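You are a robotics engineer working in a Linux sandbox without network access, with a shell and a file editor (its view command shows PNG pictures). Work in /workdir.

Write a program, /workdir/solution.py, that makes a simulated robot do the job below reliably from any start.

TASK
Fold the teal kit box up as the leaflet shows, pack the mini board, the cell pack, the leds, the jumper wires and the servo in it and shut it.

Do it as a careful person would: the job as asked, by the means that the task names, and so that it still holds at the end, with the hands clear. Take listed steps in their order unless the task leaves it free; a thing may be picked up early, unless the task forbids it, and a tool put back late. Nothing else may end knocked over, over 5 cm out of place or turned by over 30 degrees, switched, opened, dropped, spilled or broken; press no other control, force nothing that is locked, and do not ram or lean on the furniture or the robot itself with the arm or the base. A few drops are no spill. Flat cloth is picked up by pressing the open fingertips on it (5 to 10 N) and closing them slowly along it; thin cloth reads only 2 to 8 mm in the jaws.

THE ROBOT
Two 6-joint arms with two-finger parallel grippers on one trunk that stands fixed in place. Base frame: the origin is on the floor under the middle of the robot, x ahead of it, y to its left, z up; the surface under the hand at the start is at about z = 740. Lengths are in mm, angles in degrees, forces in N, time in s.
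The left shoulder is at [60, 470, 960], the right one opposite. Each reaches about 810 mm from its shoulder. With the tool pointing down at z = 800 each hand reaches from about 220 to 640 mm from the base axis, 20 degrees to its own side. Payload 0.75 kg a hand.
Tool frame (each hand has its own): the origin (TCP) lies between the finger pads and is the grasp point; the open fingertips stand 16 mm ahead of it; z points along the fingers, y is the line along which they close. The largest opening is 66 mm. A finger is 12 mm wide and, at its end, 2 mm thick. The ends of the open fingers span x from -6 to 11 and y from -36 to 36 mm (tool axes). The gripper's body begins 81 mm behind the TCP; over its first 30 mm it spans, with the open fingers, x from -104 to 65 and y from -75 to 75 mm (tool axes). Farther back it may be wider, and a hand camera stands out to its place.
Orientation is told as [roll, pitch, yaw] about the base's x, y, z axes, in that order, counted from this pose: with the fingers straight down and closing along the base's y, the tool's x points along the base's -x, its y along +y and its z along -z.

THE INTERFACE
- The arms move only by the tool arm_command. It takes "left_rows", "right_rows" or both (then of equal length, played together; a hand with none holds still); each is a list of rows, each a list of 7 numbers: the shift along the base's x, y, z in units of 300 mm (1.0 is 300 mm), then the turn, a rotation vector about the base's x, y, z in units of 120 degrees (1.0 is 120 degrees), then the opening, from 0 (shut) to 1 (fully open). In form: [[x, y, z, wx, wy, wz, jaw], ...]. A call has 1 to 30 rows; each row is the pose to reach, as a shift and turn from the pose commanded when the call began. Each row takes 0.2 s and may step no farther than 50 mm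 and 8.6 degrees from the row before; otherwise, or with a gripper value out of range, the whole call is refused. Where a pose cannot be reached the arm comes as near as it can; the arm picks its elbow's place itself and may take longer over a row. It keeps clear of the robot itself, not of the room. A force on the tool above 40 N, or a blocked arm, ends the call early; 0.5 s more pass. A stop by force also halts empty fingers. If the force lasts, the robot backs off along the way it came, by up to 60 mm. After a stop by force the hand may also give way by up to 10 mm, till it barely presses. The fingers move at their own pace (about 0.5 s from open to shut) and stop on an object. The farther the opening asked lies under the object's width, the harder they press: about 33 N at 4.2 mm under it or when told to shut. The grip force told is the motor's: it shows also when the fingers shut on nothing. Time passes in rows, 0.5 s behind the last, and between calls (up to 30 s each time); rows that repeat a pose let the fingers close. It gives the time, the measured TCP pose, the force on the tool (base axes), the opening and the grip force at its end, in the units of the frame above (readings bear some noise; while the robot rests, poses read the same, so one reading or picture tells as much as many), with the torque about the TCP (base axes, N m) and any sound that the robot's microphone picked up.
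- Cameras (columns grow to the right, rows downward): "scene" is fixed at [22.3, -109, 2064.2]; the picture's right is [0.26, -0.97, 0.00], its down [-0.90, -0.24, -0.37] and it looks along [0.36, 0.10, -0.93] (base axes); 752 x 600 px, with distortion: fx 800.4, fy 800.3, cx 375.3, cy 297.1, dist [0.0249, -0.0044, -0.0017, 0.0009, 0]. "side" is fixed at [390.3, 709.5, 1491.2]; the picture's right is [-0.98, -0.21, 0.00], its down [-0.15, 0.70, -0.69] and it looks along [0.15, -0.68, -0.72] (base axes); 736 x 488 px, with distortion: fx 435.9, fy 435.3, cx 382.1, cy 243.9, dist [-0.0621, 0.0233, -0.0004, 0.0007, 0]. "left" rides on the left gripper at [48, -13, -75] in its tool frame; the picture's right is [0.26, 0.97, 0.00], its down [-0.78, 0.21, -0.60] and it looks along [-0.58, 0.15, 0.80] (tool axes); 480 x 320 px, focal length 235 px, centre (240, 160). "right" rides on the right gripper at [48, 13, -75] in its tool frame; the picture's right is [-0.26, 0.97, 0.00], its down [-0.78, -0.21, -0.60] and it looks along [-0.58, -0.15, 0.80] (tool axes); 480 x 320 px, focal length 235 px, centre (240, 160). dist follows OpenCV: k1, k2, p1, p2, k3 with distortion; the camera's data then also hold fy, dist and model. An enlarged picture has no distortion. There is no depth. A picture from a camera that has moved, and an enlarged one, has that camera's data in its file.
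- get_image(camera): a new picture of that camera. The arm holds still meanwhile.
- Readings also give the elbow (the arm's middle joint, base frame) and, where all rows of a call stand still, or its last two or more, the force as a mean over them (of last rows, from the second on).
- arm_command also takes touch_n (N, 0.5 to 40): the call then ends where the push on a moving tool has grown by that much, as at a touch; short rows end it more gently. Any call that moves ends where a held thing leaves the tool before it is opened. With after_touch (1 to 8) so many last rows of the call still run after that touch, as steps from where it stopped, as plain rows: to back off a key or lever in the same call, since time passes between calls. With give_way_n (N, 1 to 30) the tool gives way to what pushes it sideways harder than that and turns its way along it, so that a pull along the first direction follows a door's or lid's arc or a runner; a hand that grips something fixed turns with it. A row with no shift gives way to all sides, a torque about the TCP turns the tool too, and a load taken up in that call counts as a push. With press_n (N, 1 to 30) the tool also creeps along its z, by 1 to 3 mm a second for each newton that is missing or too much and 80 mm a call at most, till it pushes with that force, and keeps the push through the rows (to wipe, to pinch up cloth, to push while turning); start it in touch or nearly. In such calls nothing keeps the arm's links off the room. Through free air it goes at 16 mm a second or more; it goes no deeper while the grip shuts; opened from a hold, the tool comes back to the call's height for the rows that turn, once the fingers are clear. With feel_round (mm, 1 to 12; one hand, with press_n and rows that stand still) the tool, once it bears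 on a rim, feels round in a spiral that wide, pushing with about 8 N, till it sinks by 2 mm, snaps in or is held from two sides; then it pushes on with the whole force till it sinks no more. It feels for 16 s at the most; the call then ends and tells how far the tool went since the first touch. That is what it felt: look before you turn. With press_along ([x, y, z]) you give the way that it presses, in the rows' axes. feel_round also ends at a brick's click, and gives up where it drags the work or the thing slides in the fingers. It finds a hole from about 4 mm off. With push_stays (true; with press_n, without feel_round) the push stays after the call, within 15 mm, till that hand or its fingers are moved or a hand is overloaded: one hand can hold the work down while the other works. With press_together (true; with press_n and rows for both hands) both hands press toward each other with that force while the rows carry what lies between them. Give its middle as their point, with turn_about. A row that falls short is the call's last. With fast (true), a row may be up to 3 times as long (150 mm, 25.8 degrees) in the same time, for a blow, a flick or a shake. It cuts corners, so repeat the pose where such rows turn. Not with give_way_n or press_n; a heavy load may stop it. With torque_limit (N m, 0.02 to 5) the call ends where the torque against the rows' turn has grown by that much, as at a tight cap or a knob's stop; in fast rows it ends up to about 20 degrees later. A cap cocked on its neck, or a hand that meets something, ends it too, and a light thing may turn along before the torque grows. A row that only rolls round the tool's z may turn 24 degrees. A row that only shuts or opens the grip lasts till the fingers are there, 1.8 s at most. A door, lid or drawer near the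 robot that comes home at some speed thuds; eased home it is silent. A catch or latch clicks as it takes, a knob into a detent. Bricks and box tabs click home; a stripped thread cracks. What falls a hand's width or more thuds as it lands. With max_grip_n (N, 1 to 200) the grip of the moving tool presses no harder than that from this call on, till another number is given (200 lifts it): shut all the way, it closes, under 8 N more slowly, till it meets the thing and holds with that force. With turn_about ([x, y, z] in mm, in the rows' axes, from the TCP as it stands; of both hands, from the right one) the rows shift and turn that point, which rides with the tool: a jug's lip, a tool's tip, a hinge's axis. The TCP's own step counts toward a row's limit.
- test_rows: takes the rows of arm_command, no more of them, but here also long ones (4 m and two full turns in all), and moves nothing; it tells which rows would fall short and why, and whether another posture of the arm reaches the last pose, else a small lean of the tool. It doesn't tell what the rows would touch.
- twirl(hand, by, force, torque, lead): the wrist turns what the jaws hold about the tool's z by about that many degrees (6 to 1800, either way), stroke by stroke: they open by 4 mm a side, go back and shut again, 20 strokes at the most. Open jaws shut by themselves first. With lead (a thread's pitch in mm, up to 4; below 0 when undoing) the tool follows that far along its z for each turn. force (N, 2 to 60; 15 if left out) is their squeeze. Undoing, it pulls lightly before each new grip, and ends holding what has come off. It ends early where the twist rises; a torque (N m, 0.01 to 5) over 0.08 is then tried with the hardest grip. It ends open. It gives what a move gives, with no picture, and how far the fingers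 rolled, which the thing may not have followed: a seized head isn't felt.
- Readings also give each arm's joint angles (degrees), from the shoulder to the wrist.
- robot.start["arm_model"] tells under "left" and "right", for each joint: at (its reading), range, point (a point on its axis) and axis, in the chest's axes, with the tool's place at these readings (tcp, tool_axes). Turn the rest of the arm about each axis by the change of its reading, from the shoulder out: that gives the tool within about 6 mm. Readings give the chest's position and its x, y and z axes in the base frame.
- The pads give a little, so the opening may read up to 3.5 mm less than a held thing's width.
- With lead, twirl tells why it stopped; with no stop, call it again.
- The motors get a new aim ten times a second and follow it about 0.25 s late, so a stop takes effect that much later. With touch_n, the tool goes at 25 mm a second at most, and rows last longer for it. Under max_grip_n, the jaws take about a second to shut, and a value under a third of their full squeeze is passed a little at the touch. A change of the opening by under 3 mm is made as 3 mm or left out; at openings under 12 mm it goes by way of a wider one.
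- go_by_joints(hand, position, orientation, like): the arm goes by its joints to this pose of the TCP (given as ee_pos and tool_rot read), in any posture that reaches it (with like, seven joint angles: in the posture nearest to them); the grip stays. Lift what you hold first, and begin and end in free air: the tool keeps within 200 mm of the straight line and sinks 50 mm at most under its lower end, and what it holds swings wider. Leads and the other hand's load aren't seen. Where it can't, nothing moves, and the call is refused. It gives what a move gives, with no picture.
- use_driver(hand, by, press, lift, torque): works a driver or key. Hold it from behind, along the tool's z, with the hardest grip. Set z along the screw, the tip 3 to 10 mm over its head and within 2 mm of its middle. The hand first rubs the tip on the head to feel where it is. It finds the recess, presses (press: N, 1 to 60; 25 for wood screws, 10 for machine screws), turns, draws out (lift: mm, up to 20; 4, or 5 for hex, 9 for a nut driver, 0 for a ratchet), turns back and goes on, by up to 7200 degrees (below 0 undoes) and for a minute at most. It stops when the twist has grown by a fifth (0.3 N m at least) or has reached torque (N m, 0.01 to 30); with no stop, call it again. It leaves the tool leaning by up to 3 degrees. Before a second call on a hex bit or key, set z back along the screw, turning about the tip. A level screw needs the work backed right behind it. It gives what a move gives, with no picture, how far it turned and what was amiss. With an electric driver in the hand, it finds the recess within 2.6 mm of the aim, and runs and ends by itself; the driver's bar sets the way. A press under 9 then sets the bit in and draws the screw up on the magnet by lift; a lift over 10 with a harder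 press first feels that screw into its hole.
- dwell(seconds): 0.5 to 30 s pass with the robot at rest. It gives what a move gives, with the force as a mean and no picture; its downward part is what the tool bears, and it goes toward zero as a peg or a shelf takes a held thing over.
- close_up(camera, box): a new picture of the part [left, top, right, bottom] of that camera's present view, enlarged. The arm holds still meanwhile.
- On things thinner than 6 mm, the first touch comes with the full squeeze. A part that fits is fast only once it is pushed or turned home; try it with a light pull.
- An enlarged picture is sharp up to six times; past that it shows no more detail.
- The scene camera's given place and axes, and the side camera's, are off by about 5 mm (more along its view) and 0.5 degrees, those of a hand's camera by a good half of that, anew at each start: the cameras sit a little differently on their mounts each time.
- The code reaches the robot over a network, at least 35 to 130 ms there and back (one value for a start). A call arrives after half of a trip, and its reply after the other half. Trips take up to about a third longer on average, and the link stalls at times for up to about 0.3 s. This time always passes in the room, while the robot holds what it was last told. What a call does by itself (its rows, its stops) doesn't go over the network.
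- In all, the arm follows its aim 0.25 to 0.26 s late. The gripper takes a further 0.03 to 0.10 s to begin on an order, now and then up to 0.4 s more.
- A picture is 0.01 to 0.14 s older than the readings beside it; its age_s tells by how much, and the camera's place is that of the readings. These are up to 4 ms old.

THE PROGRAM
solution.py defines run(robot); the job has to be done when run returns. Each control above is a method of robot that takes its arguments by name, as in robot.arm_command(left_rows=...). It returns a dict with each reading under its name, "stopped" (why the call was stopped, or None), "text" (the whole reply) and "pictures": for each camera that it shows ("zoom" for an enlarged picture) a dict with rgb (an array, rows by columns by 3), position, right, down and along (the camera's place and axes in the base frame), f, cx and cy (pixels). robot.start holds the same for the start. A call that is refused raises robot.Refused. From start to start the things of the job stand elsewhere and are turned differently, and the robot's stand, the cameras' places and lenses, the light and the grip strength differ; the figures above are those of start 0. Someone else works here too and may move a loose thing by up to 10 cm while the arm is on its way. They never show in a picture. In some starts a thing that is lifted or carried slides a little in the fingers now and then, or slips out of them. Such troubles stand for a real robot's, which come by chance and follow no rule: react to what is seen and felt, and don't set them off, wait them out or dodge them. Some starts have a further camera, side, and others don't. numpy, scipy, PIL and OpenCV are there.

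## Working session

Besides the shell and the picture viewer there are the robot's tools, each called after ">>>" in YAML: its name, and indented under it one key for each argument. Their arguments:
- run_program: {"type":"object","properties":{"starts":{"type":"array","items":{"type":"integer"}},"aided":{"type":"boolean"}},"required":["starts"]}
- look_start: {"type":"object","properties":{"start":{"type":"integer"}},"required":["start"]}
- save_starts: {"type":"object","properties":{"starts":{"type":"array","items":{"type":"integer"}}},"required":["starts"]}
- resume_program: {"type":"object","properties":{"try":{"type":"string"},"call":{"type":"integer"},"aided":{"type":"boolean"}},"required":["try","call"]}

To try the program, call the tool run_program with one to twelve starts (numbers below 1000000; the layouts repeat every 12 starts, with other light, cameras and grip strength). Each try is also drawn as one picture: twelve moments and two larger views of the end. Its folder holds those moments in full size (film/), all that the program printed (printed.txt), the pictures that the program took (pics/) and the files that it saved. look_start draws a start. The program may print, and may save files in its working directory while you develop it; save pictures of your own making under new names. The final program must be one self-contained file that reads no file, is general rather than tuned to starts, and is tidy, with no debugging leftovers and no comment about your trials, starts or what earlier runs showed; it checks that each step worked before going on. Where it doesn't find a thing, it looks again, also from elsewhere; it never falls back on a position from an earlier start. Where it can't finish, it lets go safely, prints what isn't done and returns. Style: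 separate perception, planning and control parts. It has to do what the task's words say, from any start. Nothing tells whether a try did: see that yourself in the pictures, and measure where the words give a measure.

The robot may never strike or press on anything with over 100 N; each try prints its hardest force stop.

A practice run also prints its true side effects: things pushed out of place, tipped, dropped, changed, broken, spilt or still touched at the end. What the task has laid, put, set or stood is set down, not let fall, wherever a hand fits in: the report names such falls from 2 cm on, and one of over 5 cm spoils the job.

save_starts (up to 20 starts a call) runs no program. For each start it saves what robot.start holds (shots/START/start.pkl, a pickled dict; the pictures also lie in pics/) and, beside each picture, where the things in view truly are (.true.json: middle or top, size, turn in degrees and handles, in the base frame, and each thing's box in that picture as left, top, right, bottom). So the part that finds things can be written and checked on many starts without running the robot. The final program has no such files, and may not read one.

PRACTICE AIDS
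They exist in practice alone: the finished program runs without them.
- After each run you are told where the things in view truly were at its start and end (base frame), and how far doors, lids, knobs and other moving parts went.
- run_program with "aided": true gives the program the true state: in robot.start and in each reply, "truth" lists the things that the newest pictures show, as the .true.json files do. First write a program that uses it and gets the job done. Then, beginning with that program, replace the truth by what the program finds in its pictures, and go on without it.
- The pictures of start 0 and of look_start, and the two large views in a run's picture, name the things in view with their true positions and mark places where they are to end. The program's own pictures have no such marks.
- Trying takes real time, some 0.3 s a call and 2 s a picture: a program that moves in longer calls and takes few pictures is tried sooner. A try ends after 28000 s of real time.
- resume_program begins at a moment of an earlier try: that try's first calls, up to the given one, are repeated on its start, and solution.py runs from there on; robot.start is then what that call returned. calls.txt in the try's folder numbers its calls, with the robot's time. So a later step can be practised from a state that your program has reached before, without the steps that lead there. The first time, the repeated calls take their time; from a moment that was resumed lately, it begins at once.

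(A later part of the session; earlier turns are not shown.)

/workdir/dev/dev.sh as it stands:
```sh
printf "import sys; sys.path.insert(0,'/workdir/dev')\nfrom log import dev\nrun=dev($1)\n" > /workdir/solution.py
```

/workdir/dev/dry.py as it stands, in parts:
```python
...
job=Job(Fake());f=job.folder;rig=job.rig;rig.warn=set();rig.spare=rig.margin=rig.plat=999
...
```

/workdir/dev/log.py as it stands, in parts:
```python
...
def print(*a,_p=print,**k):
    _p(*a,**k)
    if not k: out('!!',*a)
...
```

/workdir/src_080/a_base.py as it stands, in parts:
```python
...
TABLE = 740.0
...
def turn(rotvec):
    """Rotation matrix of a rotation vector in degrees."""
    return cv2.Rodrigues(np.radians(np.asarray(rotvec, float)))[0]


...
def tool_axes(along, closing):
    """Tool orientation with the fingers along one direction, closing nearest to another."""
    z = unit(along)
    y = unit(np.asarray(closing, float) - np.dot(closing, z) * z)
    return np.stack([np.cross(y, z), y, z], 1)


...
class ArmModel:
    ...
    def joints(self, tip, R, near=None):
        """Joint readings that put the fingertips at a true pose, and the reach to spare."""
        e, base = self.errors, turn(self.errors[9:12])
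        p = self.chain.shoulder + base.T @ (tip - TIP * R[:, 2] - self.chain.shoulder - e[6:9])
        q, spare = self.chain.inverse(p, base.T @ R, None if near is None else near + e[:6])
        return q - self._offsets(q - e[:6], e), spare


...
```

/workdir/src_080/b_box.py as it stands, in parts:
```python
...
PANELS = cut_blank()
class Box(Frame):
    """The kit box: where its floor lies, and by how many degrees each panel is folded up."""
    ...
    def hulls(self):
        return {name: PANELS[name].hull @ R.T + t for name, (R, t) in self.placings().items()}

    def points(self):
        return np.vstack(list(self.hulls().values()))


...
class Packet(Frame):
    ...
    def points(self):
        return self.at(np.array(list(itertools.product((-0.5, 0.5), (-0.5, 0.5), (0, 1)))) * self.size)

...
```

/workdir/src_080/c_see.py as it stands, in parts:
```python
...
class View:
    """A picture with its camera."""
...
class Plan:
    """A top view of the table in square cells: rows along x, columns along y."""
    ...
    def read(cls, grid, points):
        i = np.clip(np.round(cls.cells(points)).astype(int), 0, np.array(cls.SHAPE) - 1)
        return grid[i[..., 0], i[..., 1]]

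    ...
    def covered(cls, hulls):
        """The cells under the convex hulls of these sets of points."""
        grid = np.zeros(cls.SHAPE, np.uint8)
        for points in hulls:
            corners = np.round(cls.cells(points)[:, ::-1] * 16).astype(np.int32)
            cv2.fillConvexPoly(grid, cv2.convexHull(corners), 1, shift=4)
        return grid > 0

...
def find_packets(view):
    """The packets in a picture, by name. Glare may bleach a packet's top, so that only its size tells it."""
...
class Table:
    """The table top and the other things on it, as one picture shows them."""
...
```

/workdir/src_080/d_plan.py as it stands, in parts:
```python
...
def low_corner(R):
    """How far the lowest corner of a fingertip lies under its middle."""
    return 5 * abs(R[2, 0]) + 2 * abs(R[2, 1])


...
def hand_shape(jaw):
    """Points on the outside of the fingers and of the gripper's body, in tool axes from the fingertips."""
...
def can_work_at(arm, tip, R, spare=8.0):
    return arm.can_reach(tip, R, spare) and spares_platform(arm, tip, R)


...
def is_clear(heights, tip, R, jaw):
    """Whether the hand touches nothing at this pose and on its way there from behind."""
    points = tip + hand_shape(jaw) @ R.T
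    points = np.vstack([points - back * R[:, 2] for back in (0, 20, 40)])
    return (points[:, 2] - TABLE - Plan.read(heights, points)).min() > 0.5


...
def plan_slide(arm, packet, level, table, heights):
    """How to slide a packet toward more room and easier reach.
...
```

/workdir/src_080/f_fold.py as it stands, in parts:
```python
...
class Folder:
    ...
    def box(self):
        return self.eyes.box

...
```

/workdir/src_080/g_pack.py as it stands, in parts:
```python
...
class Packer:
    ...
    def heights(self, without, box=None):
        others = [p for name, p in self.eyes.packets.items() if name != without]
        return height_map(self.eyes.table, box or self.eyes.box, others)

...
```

```bash
cd /workdir && cp solution.py built_081.py; ls runs/081_start1007/pics | tail -60 | tr '\n' ' '; cat src/d_plan.py
```

```text
634_right.json 634_right.png 637_zoom.json 637_zoom.png 638_scene.json 638_scene.png 639_zoom.json 639_zoom.png 641_right.json 641_right.png 645_right.json 645_right.png 646_zoom.json 646_zoom.png 650_zoom.json 650_zoom.png 651_scene.json 651_scene.png 652_zoom.json 652_zoom.png 654_right.json 654_right.png 661_zoom.json 661_zoom.png 662_scene.json 662_scene.png 663_zoom.json 663_zoom.png 665_right.json 665_right.png 672_zoom.json 672_zoom.png 673_scene.json 673_scene.png 674_zoom.json 674_zoom.png 676_right.json 676_right.png 683_zoom.json 683_zoom.png 684_scene.json 684_scene.png 685_zoom.json 685_zoom.png 687_right.json 687_right.png 694_zoom.json 694_zoom.png 695_scene.json 695_scene.png 696_zoom.json 696_zoom.png 698_right.json 698_right.png 705_zoom.json 705_zoom.png 706_scene.json 706_scene.png 707_zoom.json 707_zoom.png 
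# ======================================================================== planning

# Where the box has to lie for each part of the work, so that both arms reach it: x, y, turn.
TRAY_STATIONS = {"near wall": (425, 15, 0), "far wall": (385, 12, 3), "front": (385, 10, 1)}
LID_STATIONS = {"near wing": (395, -135, 0), "lid": (395, -135, 0)}
# Where a finger takes up a flap that may lie by the table's edge: u, v.
FOOTHOLDS = {"near wall": (-149.5, -58), "near wing": (-136.8, 218)}
# The closing direction, in the box's frame, that turns each hand's camera away from the work.
ACROSS = {"left": 0, "right": 180}
# What the wings and the tuck leave free of the box's floor: u from, u to, v from, v to.
FLOOR_ROOM = np.array([-83, 83, -65, 76.5])
# The platform that carries the arms, with the room that the robot keeps from it.
PLATFORM_FRONT, PLATFORM_TOP = 203.0, 878.0


def lean(frame, u, v, closing):
    """Tool axes with the hand leaning so many degrees toward +u and +v, closing along an azimuth."""
    return tool_axes(-frame.dir(np.tan(np.radians(u)), np.tan(np.radians(v)), 1),
                     frame.dir(cos(closing), sin(closing), 0))


def low_corner(R):
    """How far the lowest corner of a fingertip lies under its middle."""
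    return 5 * abs(R[2, 0]) + 2 * abs(R[2, 1])


def least_lean(arm, axes, points, start=0, spare=10):
    """The first of axes(start), axes(start + 2), ... with which the arm reaches all the points."""
    for angle in range(start, 60, 2):
        if all(arm.can_reach(p, axes(angle), spare) for p in points):
            return axes(angle)
    raise Trouble(f"the {arm.name} hand cannot reach {np.round(points[0])}")


def plan_press(arm, box, spot, tilt, height):
    """How to come down on a spot (u, v, z) of the box: as tilt says, else nearer, leaning more or rolled a little.

    Gives the spot and the tool's axes.
    """
    to_u, to_v, closing = tilt
    changes = itertools.product((0, 10, 20, 30), range(0, 30, 2), (0, -10, 10, -20, 20))
    for nearer, more, roll in sorted(changes, key=lambda c: c[0] + 2 * c[1] + abs(c[2])):
        R, (u, v, z) = lean(box, to_u, to_v + np.copysign(more, to_v), closing + roll), spot - nearer * X
        over, close, on = arm.nearest(box.at(u, v, height), R), box.at(u, v, z + 20), box.at(u, v, z)
        if arm.can_reach(close, R, 10) and arm.follow([Aim(over, R, 0, 0), Aim(close), Aim(on)]) is not None:
            return np.array([u, v, z]), R
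    raise Trouble(f"the {arm.name} hand cannot reach {np.round(box.at(spot))}")


@functools.cache
def hand_shape(jaw):
    """Points on the outside of the fingers and of the gripper's body, in tool axes from the fingertips."""
    points = []
    for back in np.arange(0, 91, 6.0):
        wide = min(back / 62, 1)
        points += itertools.product(np.linspace(-5 - 17 * wide, 5 + 22 * wide, 5),
                                    np.array([-1, 1]) * (jaw / 2 + 2 + min(0.4 * back, 23)), [-back])
    for x0, x1, y, back in ((-20, 20, 73, 90), (40, 60, 22, 82), (-112, -20, 25, 105)):
        points += itertools.product(np.arange(x0, x1 + 1, 10), np.arange(-y, y + 1, 10), [-back, -back - 30])
    return np.array(points)


def spares_platform(arm, tip, R):
    """Whether the hand at this pose is clear of the robot's own platform."""
    p, R = arm.model.chain.forward(arm.model.joints(tip, R)[0])
    x, _, z = (p + TIP * R[:, 2] + hand_shape(OPENING) @ R.T).T
    return ((x > PLATFORM_FRONT) | (z > PLATFORM_TOP)).all()


def can_work_at(arm, tip, R, spare=8.0):
    return arm.can_reach(tip, R, spare) and spares_platform(arm, tip, R)


def height_map(table, box, packets):
    """How high things stand on each cell of the table."""
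    grid = np.where(table.tall, 250, np.where(table.other, 20, 0)).astype(np.float32)
    for points in [*box.hulls().values(), *(p.points() for p in packets)]:
        grid = np.maximum(grid, Plan.covered([points]) * (points[:, 2].max() - TABLE))
    return grid


def is_clear(heights, tip, R, jaw):
    """Whether the hand touches nothing at this pose and on its way there from behind."""
    points = tip + hand_shape(jaw) @ R.T
    points = np.vstack([points - back * R[:, 2] for back in (0, 20, 40)])
    return (points[:, 2] - TABLE - Plan.read(heights, points)).min() > 0.5


def swept(box, path):
    """The cells that the box passes over on its way through these frames."""
    frames = [a.toward(b, share) for a, b in zip(path, path[1:]) for share in np.linspace(0, 1, 12)]
    return Plan.covered(h for frame in frames for h in box.put(frame).hulls().values())


def has_foothold(table, frame, station):
    """Whether the finger that takes up the flap comes down well on the table or well off it."""
    if station not in FOOTHOLDS:
        return True
    edge = frame.at(*FOOTHOLDS[station], 0)
    return Plan.read(table.inside, edge) > 18 or Plan.read(table.outside, edge) > 6


def plan_stations(table, box, offset):
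    """The stations, shifted as far as the table's edge and other things on the table require."""
    def place(stations, right):
        placed = {}
        for name, (x, y, yaw) in stations.items():
            x -= right / 2 * (name == "far wall")       # so that the left hand still reaches across
            frames = [Frame(*(offset + [x + dx, y - right]), yaw) for dx in sorted(range(-8, 31, 2), key=abs)]
            placed[name] = max(frames, key=lambda f: all(has_foothold(table, f.moved(d, 0), name) for d in (-5, 5)))
        return placed

    room = Plan.distance(table.other)
    options = [place(TRAY_STATIONS, right) for right in range(0, 53, 4)]
    return max(options, key=lambda s: min(room[swept(box, list(s.values()))].min(), 11)) | place(LID_STATIONS, 0)


def plan_drag(table, box, goal):
    """Frames through which to drag the box to a goal: at once, or first back from things beside the lid."""
    crowding = np.maximum(0, 12 - Plan.distance(table.other)) ** 2
    paths = [[goal]] + [[box.moved(0, -back), goal] for back in (20, 40, 60, 80)]
    paths += [[Frame(box.origin[0], goal.origin[1], box.yaw), goal]]
    costs = [crowding[swept(box, [box] + path)].sum() + 20 * n for n, path in enumerate(paths)]
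    return paths[int(np.argmin(costs))]


def work_zone(box, path, stations, station):
    """The cells that the box and the fingers will need on a path to a station, and from there on."""
    def patch(frame, u, v0, v1):
        return frame.at(np.array(list(itertools.product((-u, u), (v0, v1), [0]))))

    patches = [patch(stations[name], *size) for name in LID_STATIONS for size in ((98, -88, 300), (108, -98, 90))]
    if station in TRAY_STATIONS:
        path = path + [stations["far wall"], stations["front"]]
        patches += [patch(stations["front"], 200, -150, 300), patch(stations["front"], 25, -235, 0)]
    return Plan.distance(swept(box, [box, *path]) | Plan.covered(patches)) < 12


class Grasp:
    """How to take a packet: the tool's axes, the fingertips' place, the width between them and the opening."""

    def __init__(self, tip, R, width, jaw):
        self.tip, self.R, self.width, self.jaw = tip, R, width, jaw

    def carried(self, start, goal, level):
        """The same grasp once the packet has gone from one frame to another, at a height over the table."""
        return Grasp(goal.at(start.local(self.tip)) + level * Z, goal.R @ start.R.T @ self.R, self.width,
                     self.width + 7)


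def grasps(arm, packet, heights, level=0.0):
    """The grasps that the arm reaches and has room for, the most upright first."""
    found = []
    for axis, flip in itertools.product((1, 0), (1, -1)):
        closing, width = flip * packet.R[:, axis], packet.size[axis]
        for tilt in sorted(range(-60, 61, 6), key=abs) if width < 56 else []:
            R = turn(closing * tilt) @ tool_axes(-Z, closing)
            tip = packet.origin + (level + max(5, packet.size[2] - 14) + low_corner(R)) * Z + 4 * R[:, 2] * [1, 1, 0]
            if can_work_at(arm, tip, R) and can_work_at(arm, tip + 30 * Z, R):
                jaws = [j for j in (min(OPENING, width + 24), width + 12) if is_clear(heights, tip, R, j)]
                if jaws:
                    cost = abs(tilt) + 9 * (axis == 0) + 5 * (jaws[0] < width + 14)
                    found.append((cost, Grasp(tip, R, width, jaws[0])))
                    break
    return [grasp for _, grasp in sorted(found, key=lambda f: f[0])]


def free_spots(arm, packet, table, heights, zone):
    """Frames on the table outside the zone where the packet has room; the near, roomy and easily reached first."""
    room = np.min([Plan.distance(heights > 0), Plan.distance(zone) + 16 * ~zone, table.inside + 10 * table.top,
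                   Plan.distance(table.tall) - 50], 0)
    places = Plan.POINTS[::2, ::2].reshape(-1, 3)
    reach = np.linalg.norm((places - arm.model.chain.shoulder)[:, :2], axis=1)
    usable = (reach > 290) & (reach < 640) & (places[:, 0] > 285) & (Plan.read(room, places) > 20)
    places, beyond, found = places[usable], np.maximum(reach[usable] - 555, 0), []
    for yaw in (90, 0):
        footprint = packet.put(Frame(0, 0, yaw)).footprint() - TABLE * Z
        least = Plan.read(room, places[:, None] + footprint).min(1)
        cost = np.linalg.norm(places - packet.origin, axis=1) - 10 * np.minimum(least, 24) + 300 * (least < 17)
        found += [(c, Frame(*p[:2], yaw)) for c, p in zip((cost + 20 * beyond)[least > 10], places[least > 10])]
    return [(frame, 0.0) for _, frame in sorted(found, key=lambda f: f[0])[:900:5]]


def slots(box, packet, heights):
    """Places in the box (frame, height): the packet's own slot, else the lowest and nearest with room."""
    slot, found = PACKETS[packet.name].slot, []
    for du, dv, yaw in itertools.product(range(-99, 100, 3), range(-90, 91, 3), (90, 0)):
        frame = box.moved(*(slot + [du, dv]), yaw)
        if is_stowed(box, packet.put(frame), 3):
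            level = Plan.read(heights, packet.put(frame).footprint(1)).max()
            borne = np.mean(Plan.read(heights, packet.put(frame).footprint()) > level - 2.5) > 0.75
            if borne and level + packet.size[2] < WALL_TOP - 10:
                found.append((level * 20 + np.hypot(du, dv) + 30 * (yaw == 0), frame, level))
    return [(frame, level) for _, frame, level in sorted(found, key=lambda f: f[0])[:400]]


def is_stowed(box, packet, margin=0.0):
    """Whether the packet lies in the box, clear of where the wings and the tuck come down."""
    u, v, _ = box.local(packet.points()).T
    return ((np.array([u.min(), u.max(), v.min(), v.max()]) - FLOOR_ROOM) * [1, -1, 1, -1] >= margin).all()


def viewing_place(arm, tip, R, height):
    """Where the open hand stands, this much higher than a pose at a packet, so that its camera sees the packet."""
    return arm.nearest(tip + 14 * R[:, 0] * [1, 1, 0] + height * R[:, 2] / R[2, 2], R)


def viewing_height(packet, heights):
    return 37 + Plan.read(heights, packet.footprint(40)).max().clip(18, WALL_TOP)


def plan_transfer(arm, packet, level, goals, heights):
    """A grasp, the same grasp at a goal, that goal (the first that works) and the place to look from. Else None."""
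    takes = grasps(arm, packet, heights, level)
    for (frame, goal_level), take, half_turn in itertools.product(goals, takes, (0, 180)):
        goal = frame.moved(0, 0, half_turn)
        put = take.carried(packet, goal, goal_level - level)
        if (abs(wrap(goal.yaw - packet.yaw)) < 135 and can_work_at(arm, put.tip, put.R)
                and is_clear(heights, put.tip + 2 * Z, put.R, put.width - 2)):
            above = viewing_place(arm, take.tip, take.R, viewing_height(packet, heights))
            way = [Aim(above, take.R, 0, 0), Aim(take.tip), *carrying_path(take, put, heights), Aim(put.tip)]
            if arm.follow(way + [Aim(put.tip - 62 * put.R[:, 2])]) is not None:
                return take, put, goal, above
    return None


def plan_slide(arm, packet, level, table, heights):
    """How to slide a packet toward more room and easier reach.

    Gives the fingertip's place, its step, the tool's axes and the place to look from.
    """
    room = np.minimum(Plan.distance(heights > CARD + 1), table.inside + 5)
    easy = arm.model.chain.shoulder + [340, 180, 0]

    def worth(step):
        nearer = np.linalg.norm((packet.origin - easy)[:2]) - np.linalg.norm((packet.origin + step - easy)[:2])
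        blocked = any(Plan.read(room, packet.footprint(-4) + step * share).min() == 0 for share in (0.5, 1))
        return min(Plan.read(room, packet.footprint() + step).min(), 30) + 0.5 * nearer - 200 * blocked

    steps = [about_z(a) @ X * length for a in range(0, 360, 20) for length in (25, 60)]
    near_end = min(packet.footprint(-7), key=lambda p: np.linalg.norm(p - easy))
    for step, spot in itertools.product(sorted(steps, key=worth, reverse=True)[:6], (packet.origin, near_end)):
        for tilt, toward, roll in itertools.product(range(0, 61, 10), range(0, 360, 45), (90, -90, 0, 180)):
            R = tool_axes(-Z * cos(tilt) - about_z(toward) @ X * sin(tilt), about_z(toward + roll) @ X)
            top = spot + (level + packet.size[2] + low_corner(R)) * Z
            if all(can_work_at(arm, p, R) and is_clear(heights, p, R, 0) for p in (top, top + step)):
                above = viewing_place(arm, top, R, viewing_height(packet, heights) - 10)
                if arm.follow([Aim(above, R, 0, 0), Aim(top - 25 * R[:, 2]), Aim(top), Aim(top + step)]) is not None:
                    return top, step, R, above
    raise Trouble(f"the {packet.name} is out of reach")


def carrying_path(take, put, heights):
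    """Way points from one grasp to above another that keep the packet low, but clear of all on the way."""
    shares = np.linspace(0, 1, 3 + int(np.linalg.norm(put.tip - take.tip) / 30))
    path = [Aim(take.tip, take.R, 0, 0).toward(Aim(put.tip, put.R, 0, 0), share) for share in shares]
    under = cv2.dilate(np.minimum(heights, WALL_TOP), cv2.getStructuringElement(cv2.MORPH_ELLIPSE, (41, 41)))
    for aim in path:
        aim.tip[2] = TABLE + 22 + Plan.read(under, aim.tip)
    return path
```

View /workdir/runs/081_start1007/film.png

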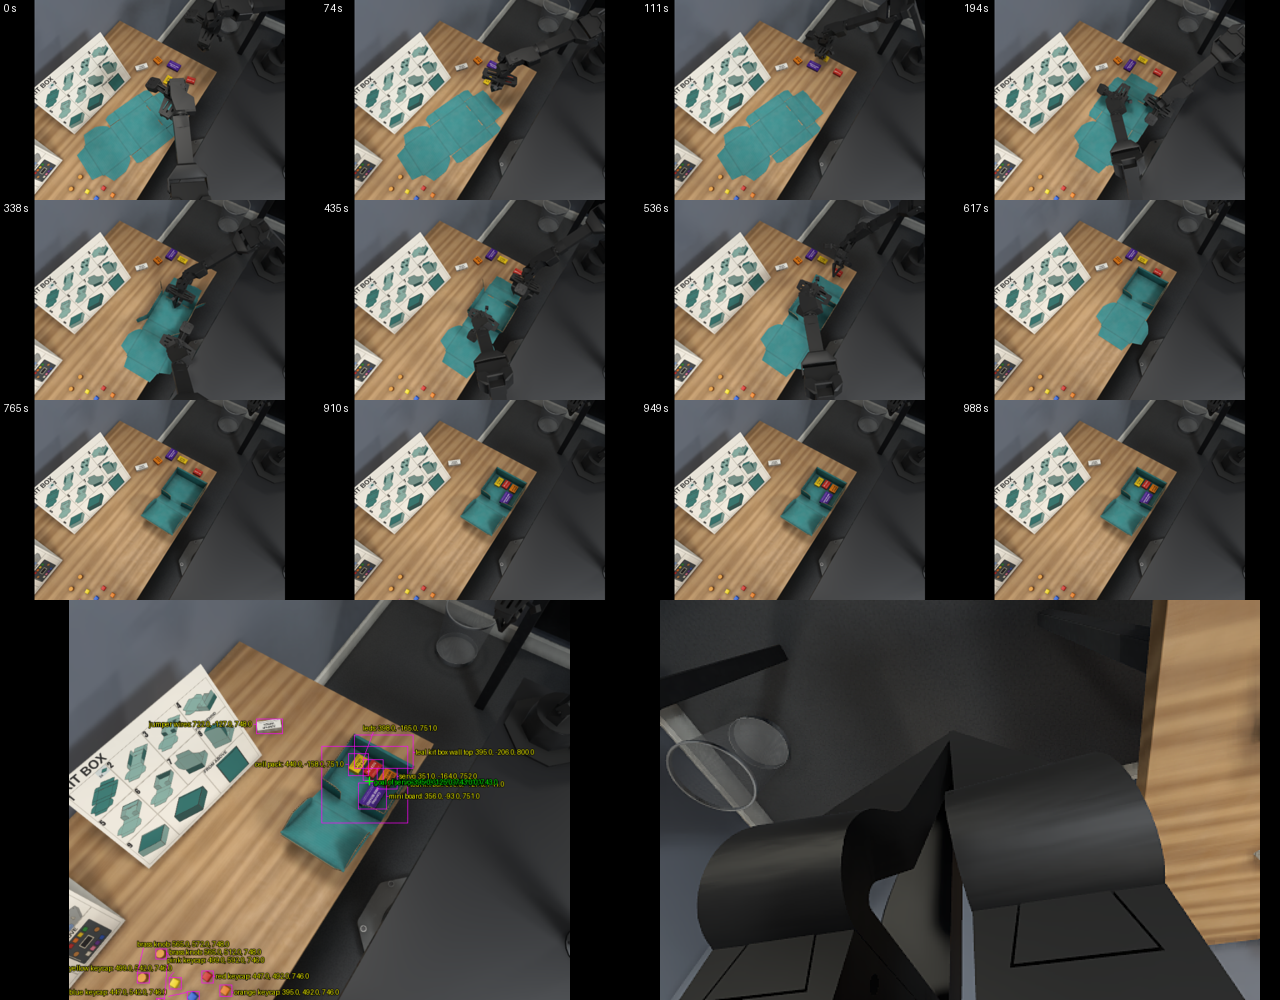

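```bash
cd /workdir && cat dev/slot.py; cat src/b_box.py | sed -n 95,147p; python3 dev/mont.py 3 480 runs/081_start1007/pics/{641,645,654,665,676,687}_right.png
```

```text
"""why a packet finds no slot: python3 dev/slot.py RUN CALL name zoompic"""
import sys,json,time;sys.argv,A=['x','0','none'],sys.argv
exec(open('/workdir/dev/dry.py').read())
def pic(f):
    j=json.load(open(f[:-4]+'.json'));j['rgb']=cv2.imread(f)[...,::-1].copy();return j
e=job.eyes;P=job.packer;R=glob.glob(f'/workdir/runs/{A[1]}*')[0];K=pickle.load(open(R+'/kept.pkl','rb'))[int(A[2])]
for h in HANDS: rig.arms[h].model.errors=K['arms'][h][0]
e.box=Box(*K['box']);v=View(pic(f'{R}/pics/{A[4]}_zoom.png'));v.correct(e.pivot,K['errors']);seen=find_packets(v)
packed={n:(Packet(n,*p),Frame(*b)) for n,l in K['packed'].items() for p,b in [l[-1] if isinstance(l,list) else l]}
e.packets=seen|{n:p.put(p.carried(b,e.box)) for n,(p,b) in packed.items()}
w=View(pic(f'{R}/pics/{int(A[4])-1}_scene.png'));w.correct(e.pivot,K['errors']);e.table=Table(w,[*e.box.hulls().values(),*(p.points() for p in e.packets.values())])
for n,p in e.packets.items(): print(n,e.box.local(p.origin).round(1),round(wrap(p.yaw-e.box.yaw,180)), n in seen and e.box.local(seen[n].origin).round(1))
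name=A[3];H=P.heights(name);pk=e.packets[name];t=time.time();sl=slots(e.box,pk,H);print(len(sl),time.time()-t)
takes=grasps(rig.right,pk,H);print([(g.width,g.jaw,round(np.degrees(np.arccos(-g.R[2,2])))) for g in takes])
t=time.time();r=plan_transfer(rig.right,pk,0,sl,H);print(r and (e.box.local(r[2].origin),r[2].yaw-e.box.yaw,r[1].tip[2]-TABLE,r[0].width),time.time()-t,sum(l<5 for f,l in sl))
for f,l in sl[:1]:
  for take in takes:
    for ht in (0,180):
        goal=f.moved(0,0,ht);put=take.carried(pk,goal,l)
        P_=put.tip+2*Z+hand_shape(put.jaw-4)@put.R.T;g=P_[:,2]-TABLE-Plan.read(H,P_)
        print(take.width,ht,round(wrap(goal.yaw-pk.yaw)),can_work_at(rig.right,put.tip,put.R),g.min().round(1),e.box.local(P_[g.argmin()]).round())
    def placings(self):
        """For each panel, the turn and the shift that take it from the flat blank to its place."""
        out = {"floor": (self.R, self.origin)}
        for name, panel in list(PANELS.items())[1:]:
            R, t = out[panel.parent]
            fold = R @ turn(panel.axis * self.folds[name])
            out[name] = fold, t + (R - fold) @ panel.pivot
        return out

    def hulls(self):
        return {name: PANELS[name].hull @ R.T + t for name, (R, t) in self.placings().items()}

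    def points(self):
        return np.vstack(list(self.hulls().values()))


def carried_by(name):
    """A panel and all that hang from it."""
    return [name] + [n for child, panel in PANELS.items() if panel.parent == name for n in carried_by(child)]


class Kind:
    """A kind of packet: its size, its colour (hue in degrees, saturation, least brightness), its place in the box."""

    def __init__(self, size, hue, saturation, value, slot):
        self.size, self.slot = np.array(size, float), np.array(slot, float)
        self.hue, self.saturation, self.value = hue, saturation, value


PACKETS = {"mini board": Kind((72, 44, 17), (240, 295), (0.16, 1), 0.1, (-38, 33)),
           "cell pack": Kind((54, 32, 16), (43, 68), (0.45, 1), 0.1, (45, -28)),
           "leds": Kind((48, 34, 17), (-16, 12), (0.33, 1), 0.1, (1, -34)),
           "jumper wires": Kind((70, 30, 16), (-180, 180), (0, 0.2), 0.42, (12, 34)),
           "servo": Kind((44, 36, 18), (18, 39), (0.61, 1), 0.1, (-43, -36))}


class Packet(Frame):
    """A packet where it lies; its size is its length along the frame's first axis, its width and its height."""

    def __init__(self, name, x, y, yaw, size):
        super().__init__(x, y, yaw)
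        self.name, self.size = name, size

    def put(self, frame):
        return Packet(self.name, *frame.origin[:2], frame.yaw, self.size)

    def points(self):
        return self.at(np.array(list(itertools.product((-0.5, 0.5), (-0.5, 0.5), (0, 1)))) * self.size)

    def footprint(self, margin=0.0):
        """A grid of points under the packet, reaching a margin beyond it."""
        a, b = (np.linspace(-h, h, 2 + int(h / 3)) for h in self.size[:2] / 2 + margin)
        return self.at(np.array(list(itertools.product(a, b, [0]))))
```

View /tmp/a.png

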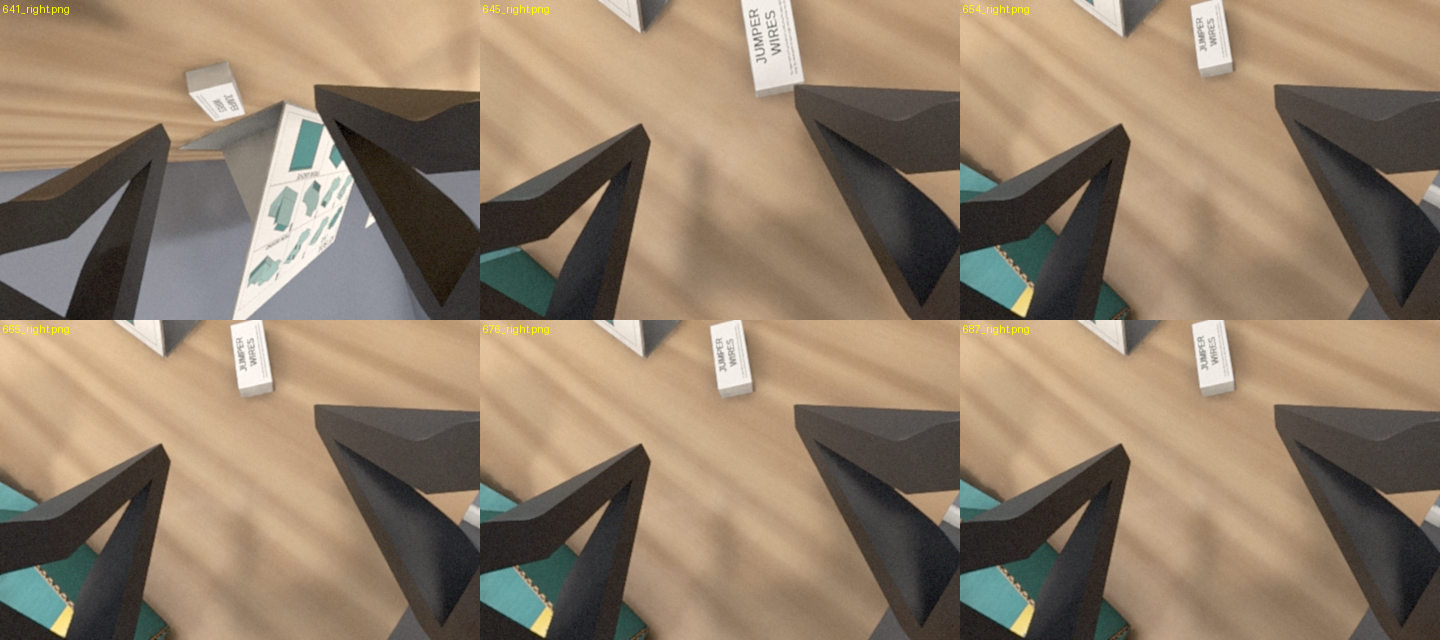

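```bash
cd /workdir && cat > /tmp/t.py <<'EOF'
import sys,json,time;sys.argv,A=['x','0','none'],sys.argv
exec(open('/workdir/dev/dry.py').read())
def pic(f):
    j=json.load(open(f[:-4]+'.json'));j['rgb']=cv2.imread(f)[...,::-1].copy();return j
R='/workdir/runs/081_start1007';e=job.eyes;P=job.packer
w=View(pic(R+'/pics/651_scene.png'));z=View(pic(R+'/pics/652_zoom.png'))
e.box=Box(395,-127,0,{**{n:88 for n in PANELS if n not in('floor','near tab','far tab')},'back wall':28,'lid':0,'tuck':48})
e.packets=find_packets(z);print({n:(p.origin,p.yaw) for n,p in e.packets.items()})
e.table=Table(w,[*e.box.hulls().values(),*(p.points() for p in e.packets.values())])
name='jumper wires';H=P.heights(name);pk=e.packets[name];arm=rig.right
for axis,flip in itertools.product((1,),(1,-1)):
    closing,width=flip*pk.R[:,axis],pk.size[axis]
    for tilt in range(-72,73,6):
        Rr=turn(closing*tilt)@tool_axes(-Z,closing)
        tip=pk.origin+(5+low_corner(Rr))*Z+4*Rr[:,2]*[1,1,0]
        q,sp=arm.model.joints(tip,Rr)
        if sp>-10:
            pts=tip+hand_shape(width+12)@Rr.T;g=pts[:,2]-TABLE-Plan.read(H,pts)
            print(flip,tilt,round(sp),q.round(),can_work_at(arm,tip,Rr),is_clear(H,tip,Rr,width+12),g.min().round(1),hand_shape(width+12)[g.argmin()])
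print(plan_slide(arm,pk,0,e.table,H))
im=np.dstack([np.clip(H*4,0,255),e.table.top*80,Plan.covered([pk.points()])*255]).astype(np.uint8)[::-1,::-1]
cv2.imwrite('/tmp/b.png',cv2.resize(im,None,fx=3,fy=3,interpolation=0))
EOF
python3 /tmp/t.py
```

```text
{'leds': (array([ 405.21061665, -158.89904429,  740.        ]), 87.67551808908262), 'jumper wires': (array([ 727.58000311, -117.55904783,  740.        ]), 42.09775666147563), 'cell pack': (array([ 446.98233443, -151.35759773,  740.        ]), 90.27106147369307), 'servo': (array([ 358.95193136, -158.30771471,  740.        ]), 90.47114298642755)}
1 -72 26 [ 23.  76.  45. -57. -22.  49.] False False -22.0 [ 60. -22. -82.]
1 -66 24 [ 23.  75.  43. -80. -18.  72.] False False -11.9 [ 60. -22. -82.]
1 -60 18 [ 23.  75.  39.  67.  18. -76.] False False -1.6 [ 60. -22. -82.]
1 -54 10 [ 24.  77.  32.  39.  24. -48.] False True 5.0 [  5. -23.  -0.]
1 -48 -1 [ 24.  85.  12.  21.  39. -29.] False True 5.0 [  5. -23.  -0.]
-1 48 -1 [ 24.  85.  12.  21.  39. 151.] False False -4.3 [-112.  -25. -105.]
-1 54 10 [ 24.  77.  32.  39.  24. 132.] False False -19.8 [-112.  -25. -105.]
-1 60 18 [ 23.  75.  39.  67.  18. 104.] False False -35.2 [-112.  -25. -105.]
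-1 66 24 [  23.   75.   43.  -80.  -18. -108.] False False -50.0 [-112.  -25. -105.]
-1 72 26 [  23.   76.   45.  -57.  -22. -131.] False False -64.3 [-112.  -25. -105.]
(array([ 701.44076405, -130.394163  ,  760.33012702]), array([-56.38155725, -20.5212086 ,   0.        ]), array([[-3.53553391e-01, -7.07106781e-01,  6.12372436e-01],
       [-3.53553391e-01,  7.07106781e-01,  6.12372436e-01],
       [-8.66025404e-01,  8.17577209e-18, -5.00000000e-01]]), array([ 588.7134679 , -243.12145915,  848.33012702]))
```

```bash
cd /workdir && sh dev/dev.sh && python3 -c "
import pickle,glob
s=pickle.load(open(sorted(glob.glob('shots/*/start.pkl'))[0],'rb'))
for j in s['arm_model']['right']['joints'] if 'joints' in s['arm_model']['right'] else s['arm_model']['right'].items(): print(j)
"
```

```text
('at', [23.95, 6.56, 0.0, 95.78, -0.04, 78.72, 23.68])
('range', [[-175.0, 175.0], [-104.0, 70.0], [0.0, 0.0], [2.0, 178.0], [-175.0, 175.0], [-105.0, 126.0], [-175.0, 175.0]])
('point', [[60.0, -470.0, -48.0], [60.0, -470.0, 0.0], [60.0, -470.0, 0.0], [145.4, -432.1, 291.2], [324.0, -352.7, 248.5], [413.2, -313.1, 227.1], [411.5, -313.9, 122.4]])
('axis', [[0.0, 0.0, 1.0], [-0.406, 0.9139, 0.0], [0.0, 0.0, 0.0], [-0.406, 0.9139, 0.0], [0.8927, 0.3966, -0.2138], [-0.4061, 0.9138, -0.0007], [-0.0167, -0.0082, -0.9998]])
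('slides', [False, False, False, False, False, False, False])
('tcp', [410.0, -314.7, 27.4])
('tool_axes', [[-0.9999, -0.004, 0.0159], [-0.0041, 1.0, -0.0081], [-0.0159, -0.0081, -0.9998]])
```

>>> run_program:
  starts: [1007]
  aided: true

```text
start 1007: the program ran to its end; ended at 970 s after 659 calls; force stops 0; side effects: none; picture: runs/082_start1007/film.png
truly, at the start (base frame, mm): teal kit box middle [472.0, 147.0, 741.0], turned -18.0 degrees; mini board middle [519.0, -233.0, 748.0], turned 2.0 degrees; teal kit box inside top [473.0, 148.0, 743.0], turned -18.0 degrees; cell pack middle [499.0, -135.0, 748.0], turned 92.0 degrees; leds middle [392.0, -205.0, 748.0], turned 14.0 degrees; jumper wires middle [671.0, -125.0, 748.0], turned 53.0 degrees; servo middle [617.0, -213.0, 749.0], turned 166.0 degrees; teal kit box left front ear middle [324.0, 83.0, 741.0], turned to -0.0 degrees (shut 90.0, open 0.0); teal kit box left side middle [358.0, 185.0, 741.0], turned to 0.0 degrees (shut 90.0, open 0.0); teal kit box front wall middle [437.0, 42.0, 741.0], turned to -0.0 degrees (shut 90.0, open 0.0); teal kit box wall top middle [427.0, 11.0, 741.0], turned to -0.0 degrees (shut 90.0, open 0.0); teal kit box inner wall middle [417.0, -19.0, 741.0], turned to -0.0 degrees (shut 90.0, open 0.0); teal kit box left back ear middle [392.0, 287.0, 741.0], turned to 0.0 degrees (shut 90.0, open 0.0); teal kit box right front ear middle [553.0, 7.0, 741.0], turned to -0.0 degrees (shut 90.0, open 0.0); teal kit box back wall middle [508.0, 252.0, 741.0], turned to -0.0 degrees (shut 90.0, open 0.0); teal kit box right side middle [587.0, 109.0, 741.0], turned to -0.0 degrees (shut 90.0, open 0.0)
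truly, at the end (base frame, mm): teal kit box middle [401.0, -124.0, 741.0], turned 0.0 degrees; mini board middle [362.0, -88.0, 751.0], turned 90.0 degrees; teal kit box inside top [401.0, -123.0, 743.0], turned 0.0 degrees; cell pack middle [447.0, -151.0, 751.0], turned -90.0 degrees; leds middle [406.0, -158.0, 751.0], turned -91.0 degrees; jumper wires middle [410.0, -89.0, 751.0], turned 91.0 degrees; servo middle [359.0, -159.0, 752.0], turned 90.0 degrees; purple keycap middle [395.0, 542.0, 746.0], turned -92.0 degrees; orange keycap middle [395.0, 492.0, 746.0], turned -87.0 degrees; blue keycap middle [447.0, 542.0, 746.0], turned -94.0 degrees; red keycap middle [447.0, 492.0, 746.0], turned -90.0 degrees; yellow keycap middle [499.0, 542.0, 746.0], turned -83.0 degrees; pink keycap middle [499.0, 592.0, 746.0], turned -89.0 degrees; brass knob middle [565.0, 572.0, 748.0], turned -90.0 degrees; brass knob middle [565.0, 512.0, 748.0], turned -90.0 degrees; teal kit box wall top middle [401.0, -203.0, 800.0], turned to 89.1 degrees (shut 90.0, open 0.0)
truly, parts that move: teal kit box left front ear turns from 90 (shut) to 0 (open) degrees: -0 at the start, -78.8 to 167.8 on the way, 89.6 at the end; teal kit box left side turns from 90 (shut) to 0 (open) degrees: 0 at the start, 0 to 161.8 on the way, 89.6 at the end; teal kit box front wall turns from 90 (shut) to 0 (open) degrees: -0 at the start, -0 to 90.5 on the way, 89.5 at the end; teal kit box wall top turns from 90 (shut) to 0 (open) degrees: -0 at the start, -0.1 to 98.3 on the way, 89.1 at the end; teal kit box inner wall turns from 90 (shut) to 0 (open) degrees: -0 at the start, -0.9 to 108.8 on the way, 90.1 at the end; teal kit box left back ear turns from 90 (shut) to 0 (open) degrees: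 0 at the start, -78.8 to 166.2 on the way, 89.5 at the end; teal kit box right front ear turns from 90 (shut) to 0 (open) degrees: -0 at the start, -78.5 to 168.4 on the way, 89.6 at the end; teal kit box back wall turns from 90 (shut) to 0 (open) degrees: -0 at the start, -0.1 to 90.4 on the way, 87.9 at the end
```

```bash
cd /workdir && grep -n "pack the jumper" -A32 runs/082_start1007/log.txt | cut -c1-200 | head -80; grep -l "slide:" runs/0[678]*/log.txt; cat dev/log.py | sed -n 1,200p
```

```text
496:== 597 pack the jumper wires (sim 871 real 374)
497-  598 hover:34 R 229,-58,59 e -4,1,-5 F -7,-2,3 | 
498-  hand sees jumper wires [1.1 2.4] 0 [70. 30. 16.]
499-  600 carry:78 R 262,-17,30 e -1,1,1 F -9,-2,3 | 
500-  601 carry:79 R 276,-1,10 e -0,-1,1 F -10,-4,3 | 
501-  602 carry:80 R 276,0,8 e -0,-1,1 F -10,-5,3 | 
502-  603 carry:81 R 277,2,10 e 1,1,2 F -9,-4,3 w28.4 | 
503-  604 carry:84 R 159,-124,77 e -0,-2,-5 F 8,1,-4 w28.4 | 
504-  605 set_down:98 R 158,-123,18 e -1,-1,-3 F -8,-1,2 w28.4 | 
505-  606 set_down:101 R 160,-123,9 e 1,-1,0 F -7,-2,5 w28.4 | 
506-  607 set_down:102 R 160,-123,8 e 1,-1,-1 F -6,-0,4 | 
507-  608 set_down:103 R 157,-170,46 e -1,-1,-4 F 8,-0,-4 | 
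508-  609 clear_view:108 R 157,-171,165 e -1,-3,-5 F 0,1,-4 | 
509-  611 look [ 404.4 -115.9] 0.4 q0.83 err [ 0.6 -0.7  0.6] LID=1(12)
510:== 613 pack the jumper wires (sim 894 real 383)
511-  614 hover:34 R 160,-145,59 e -1,-0,-1 F 1,0,2 | 
512-  hand sees jumper wires [-0.5  1.3] 0 [70. 30. 16.]
513-  616 carry:78 R 160,-130,32 e -2,-0,-3 F -9,-4,2 | 
514-  617 carry:79 R 158,-131,2 e -3,-1,-3 F -3,-2,2 | 
515-  618 carry:80 R 162,-130,5 e -3,-1,-3 F -6,-3,1 | 
516-  619 carry:81 R 162,-128,5 e -2,0,-3 F -9,-4,1 w28.4 | 
517-  620 carry:84 R 7,34,77 e -2,-0,-3 F -6,-7,0 w28.4 | 
518-  621 look [ 404.8 -115.9] 0.5 q0.82 err [ 0.9 -0.7  0.6] LID=1(12)
519-  622 set_down:98 R 6,33,17 e -3,-1,-3 F 2,0,2 w28.4 | 
520-  623 set_down:101 R 7,36,9 e -3,1,1 F -5,-4,8 w28.4 | 
521-  624 set_down:102 R 9,36,8 e -1,2,0 F -3,-3,2 | 
522-  625 set_down:103 R 6,32,64 e -2,-2,-6 F 0,-0,-4 | 
523-  626 hover:34 R 6,32,77 e -2,-2,-6 F 0,0,-3 | 
524-  627 hover:34 R 8,18,77 e -1,-2,-6 F 7,6,-2 | 
525-  hand sees jumper wires [0.9 3.1] 0 [70. 30. 16.]
526-  629 clear_view:108 R 9,18,165 e 0,-2,-5 F 0,-0,-3 | 
527-  631 look [ 405.  -115.5] 0.4 q0.85 err [ 1.1 -0.3  0.6] LID=1(12)
528-== 633 shut the lid (sim 920 real 394)
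529-  634 press:24 R -1,-83,107 e -1,-1,-3 F -4,-3,2 | 
530-  635 look [ 405.  -115.5] 0.4 q0.85 err [ 1.1 -0.3  0.6] LID=1(12)
531-  636 press:28 R -1,-82,72 e -1,-0,-2 F 1,0,2 | 
532-  637 press:29 R -1,-82,61 e -1,-0,-1 F 1,-0,22 | 
533-  638 look [ 405.  -115.5] 0.4 q0.86 err [ 1.1 -0.3  0.6] LID=1(12)
534-  639 shut_lid:438 L -1,342,61 e -1,-0,0 F -4,-1,3 | LID=-1 
535-  640 shut_lid:439 L -2,63,78 e -2,-3,1 F -3,6,5 | nbe=90 BW=90 LID=49 
536-  641 shut_lid:442 R 1,-137,134 e 1,-2,-1 F 6,0,-2 | 
537-  642 tuck_in:412 L -3,58,65 e -3,-1,-2 F -3,5,4 R -2,-135,107 e -2,-0,-3 F -5,-2,1 | LID=66 
538-  643 tuck_in:416 R -0,-127,118 e -0,-2,-2 F 1,1,-4 | box(401,-124,0 y0 t0) LID=62 TK=67 
539-  644 tuck_in:417 R -2,-59,89 e -2,4,-2 F -5,-5,2 | BW=89 LID=66 TK=121 
540-  645 tuck_in:420 L -1,59,64 e -1,-0,-1 F -7,8,5 R -3,-59,82 e -3,4,-1 F 2,-1,2 | LID=69 TK=122 
541-  646 tuck_in:420 L -1,58,63 e -1,0,-0 F -5,9,5 R -3,-61,74 e -3,4,-1 F 1,-2,1 | LID=72 
542-  647 tuck_in:420 L -1,56,59 e -1,-1,-0 F -6,8,5 R -4,-64,65 e -4,5,-1 F 2,-1,2 | LID=75 TK=120 
runs/063_start159/log.txt
runs/076_start351/log.txt
"""development wrapper: logs moves and looks against the truth, keeps state for resuming"""
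import glob,pickle,json,time,os,sys,traceback
for _f in sorted(glob.glob('/workdir/src/[a-y]*.py')): exec(compile(open(_f).read(),_f,'exec'))
np.set_printoptions(precision=1,suppress=True,linewidth=200)
NAMES={'left side':'near wall','right side':'far wall','left front ear':'near front ear','right front ear':'far front ear','left back ear':'near back ear','right back ear':'far back ear','left lid wing':'near wing','right lid wing':'far wing','lid flap':'tuck'}
SH={'near wall':'NW','far wall':'FAR','near front ear':'nfe','far front ear':'ffe','near back ear':'nbe','far back ear':'fbe','front wall':'FW','wall top':'WT','inner wall':'IW','back wall':'BW','lid':'LID','near wing':'nwg','far wing':'fwg','tuck':'TK'}
class S: n=0;T={};said={};job=None;kept={};extra='';off=None;t0=time.time();ts=0
def out(*a):
    with open('log.txt','a') as f: print(*a,file=f)
def print(*a,_p=print,**k):
    _p(*a,**k)
    if not k: out('!!',*a)
def note(r):
    S.ts=r.get('time_s',S.ts)
    for t in r.get('truth',[]): S.T[t['name']]=t
def truefolds(): return {NAMES.get(n[13:],n[13:]):t['now'] for n,t in S.T.items() if 'now' in t and n.startswith('teal')}
def state():
    o='';b=S.T.get('teal kit box')
    if b:
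        p=np.r_[b['centre'],b['yaw'],b['tilt']]
        if 'box' not in S.said or np.abs(p-S.said['box']).max()>1.9: S.said['box']=p;o+='box(%.0f,%.0f,%.0f y%.0f t%.0f) '%tuple(p-[0,0,741,0,0])
    for n,v in truefolds().items():
        if abs(v-S.said.get(n,0))>1.4: S.said[n]=v;o+=f'{SH[n]}={v:.0f} '
    return o
_call=Rig.call
def call(s,control,**k):
    S.n+=1;r=_call(s,control,**k);note(r)
    if r.get('stopped'): S.extra+=' STOP:'+r['stopped'][:60]
    if r.get('heard'): S.extra+=' heard:'+str(r['heard'])
    return r
Rig.call=call
def where():
    f=[x for x in traceback.extract_stack() if 'src/' in x.filename and 'control' not in x.filename and x.name not in('work','move','see_unmoved','hold')]
    return f'{f[-1].name}:{f[-1].lineno}' if f else ''
_move=Rig.move
def move(s,**k):
    try: _move(s,**k)
    finally:
        B=S.job.box or Frame(0,0,0);f=lambda v,k=0:','.join(f'{x:.{k}f}' for x in v);o=f'  {S.n} {where()}'
        for h in HANDS:
            if h in k and (not(isinstance(k[h],list) and k[h][-1].tip is None) or len([x for x in HANDS if x in k])==1):
                a=s.arms[h];o+=f" {h[0].upper()} {f(B.local(a.tip))} e {f((a.tip-a.aim.tip)@B.R)} F {f(a.force@B.R)}"+(f" w{a.width}" if a.width>a.aim.jaw+1 else '')
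        out(o,'|',state()+S.extra);S.extra=''
Rig.move=move
_fit=fit_box
def fit_box(*a,**k):
    r=_fit(*a,**k);S.share=r[1];return r
_look=Eyes.look
def look(s,*doubts):
    b=_look(s,*doubts);t=S.T.get('teal kit box');o=''
    if t:
        d=np.r_[b.origin[:2]-t['centre'][:2],b.yaw-t['yaw']]
        if S.off is None: S.off=d
        o=f'err {d-S.off}'
    T=truefolds();names=[n for d in doubts for n in d]
    out(f"{'' if doubts else '  '}{S.n} look {b.origin[:2]} {b.yaw:.1f} q{S.share:.2f} {o}",' '.join(f"{SH[n]}={b[n]:.0f}"+(f"({T[n]:.0f})" if n in T and abs(T[n]-b[n])>1.5 else '') for n in SH if n in names or n in T and abs(T[n]-b[n])>4))
    return b
Eyes.look=look
_cal=calibrate_arm
def calibrate_arm(model,shots,touches=()):
    t=time.time();pickle.dump([(cv2.imencode('.png',v.rgb)[1],q,m,(*b.origin[:2],b.yaw)) for v,q,m,b in shots],open(f'shots_{model.chain.sign}.pkl','wb'))
    dz=[round(model.tip(q)[0][2]-z,1) for q,z in touches];r=_cal(model,shots,touches);touches and out('cal dz',*dz,len(shots),r[0],round(r[1],2),model.errors,round(time.time()-t));return r
_pn=Eyes.packet_near
def packet_near(s,q):
    n=S.n;p=_pn(s,q);out('  hand sees' if S.n==n+1 else '!! scene sees',q.name,p and (p.origin-q.origin)[:2],p and round(wrap(p.yaw-q.yaw,180)),p and p.size)
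    return p
Eyes.packet_near=packet_near
_take=Job.take
def take(s,step):
    e=s.eyes;S.kept[S.n]=dict(arms={h:(a.model.errors,) for h,a in s.rig.arms.items()},box=(*e.box.origin[:2],e.box.yaw,e.box.folds),errors=e.errors,stations={k:(*f.origin[:2],f.yaw) for k,f in s.stations.items()},tries=dict(s.tries),todo=len(s.to_do),heard=s.rig.clicks,packed={n:[((*p.origin[:2],p.yaw,p.size),(*b.origin[:2],b.yaw)) for p,b in l] for n,l in e.packed.items()},off=S.off,scene=S.scene)
    pickle.dump(S.kept,open('kept.pkl','wb'))
    out(f'== {S.n} {step.name} (sim {S.ts:.0f} real {time.time()-S.t0:.0f})')
    if S.stop and S.stop in step.name: raise Trouble('stop asked')
    _take(s,step)
Job.take=take
def dev(run_no=None,call=0,stop=None,before=None):
    def go(robot):
        S.stop=stop;S.kept={};S.T={};S.said={};S.off=None;S.n=0;S.t0=time.time();note(robot.start);K=None
        if run_no:
            S.kept={k:v for k,v in pickle.load(open(glob.glob(f'/workdir/runs/{run_no}*/kept.pkl')[0],'rb')).items() if k<=call};K=S.kept[call]
            robot.start.setdefault('pictures',{})['scene']=K['scene']
            if 'left_ee_pos' not in robot.start: robot.start.update(robot.dwell(seconds=.5));robot.start['pictures']={'scene':K['scene']};call_=1
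            else: call_=0
        S.scene={k:(np.zeros_like(v) if k=='rgb' else v) for k,v in robot.start['pictures']['scene'].items()}
        S.job=job=Job(robot)
        try:
            if K:
                S.n=call+call_;S.off=K['off'];e=job.eyes;e.box=Box(*K['box']);e.errors=K['errors'];job.stations={k:Frame(*v) for k,v in K['stations'].items()}
                job.tries.update(K['tries']);job.passed={n for n in PANELS if e.box[n]>68 and any('ear' in k for k in K['tries'])};job.to_do=job.to_do[-K['todo']:];job.rig.clicks=K['heard'] if isinstance(K['heard'],int) else K['heard'].count('click');job.stations.setdefault('near wing',job.stations['lid']);e.packed={n:[(Packet(n,*p),Frame(*b)) for p,b in (l if isinstance(l,list) else [l])] for n,l in K.get('packed',{}).items()}
                for h,a in job.rig.arms.items(): a.model.errors=K['arms'][h][0];job.rig.jump(h,PARKING[h],DOWN)
                before and exec(before,globals(),dict(job=job,e=e,f=job.folder))
                e.survey();job.table=e.table
            else: job.prepare();out('stations',[(round(f.origin[0]),round(f.origin[1])) for k,f in job.stations.items()],'cam',job.eyes.errors,'off',S.off,'found',len(job.eyes.packets),'edge',[Plan.POINTS[job.table.top[:,int(Plan.cells(np.array([0,y]))[1])].argmax(),0,0] for y in (-50,80)])
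            job.work();out('DONE',S.n,f'sim {S.ts:.0f} real {time.time()-S.t0:.0f}',{SH[k]:round(v) for k,v in truefolds().items()})
        except Exception as e: out('ERR',repr(e),' < '.join(f'{x.name}:{x.lineno}' for x in traceback.extract_tb(e.__traceback__)[::-1]))
    return go
```

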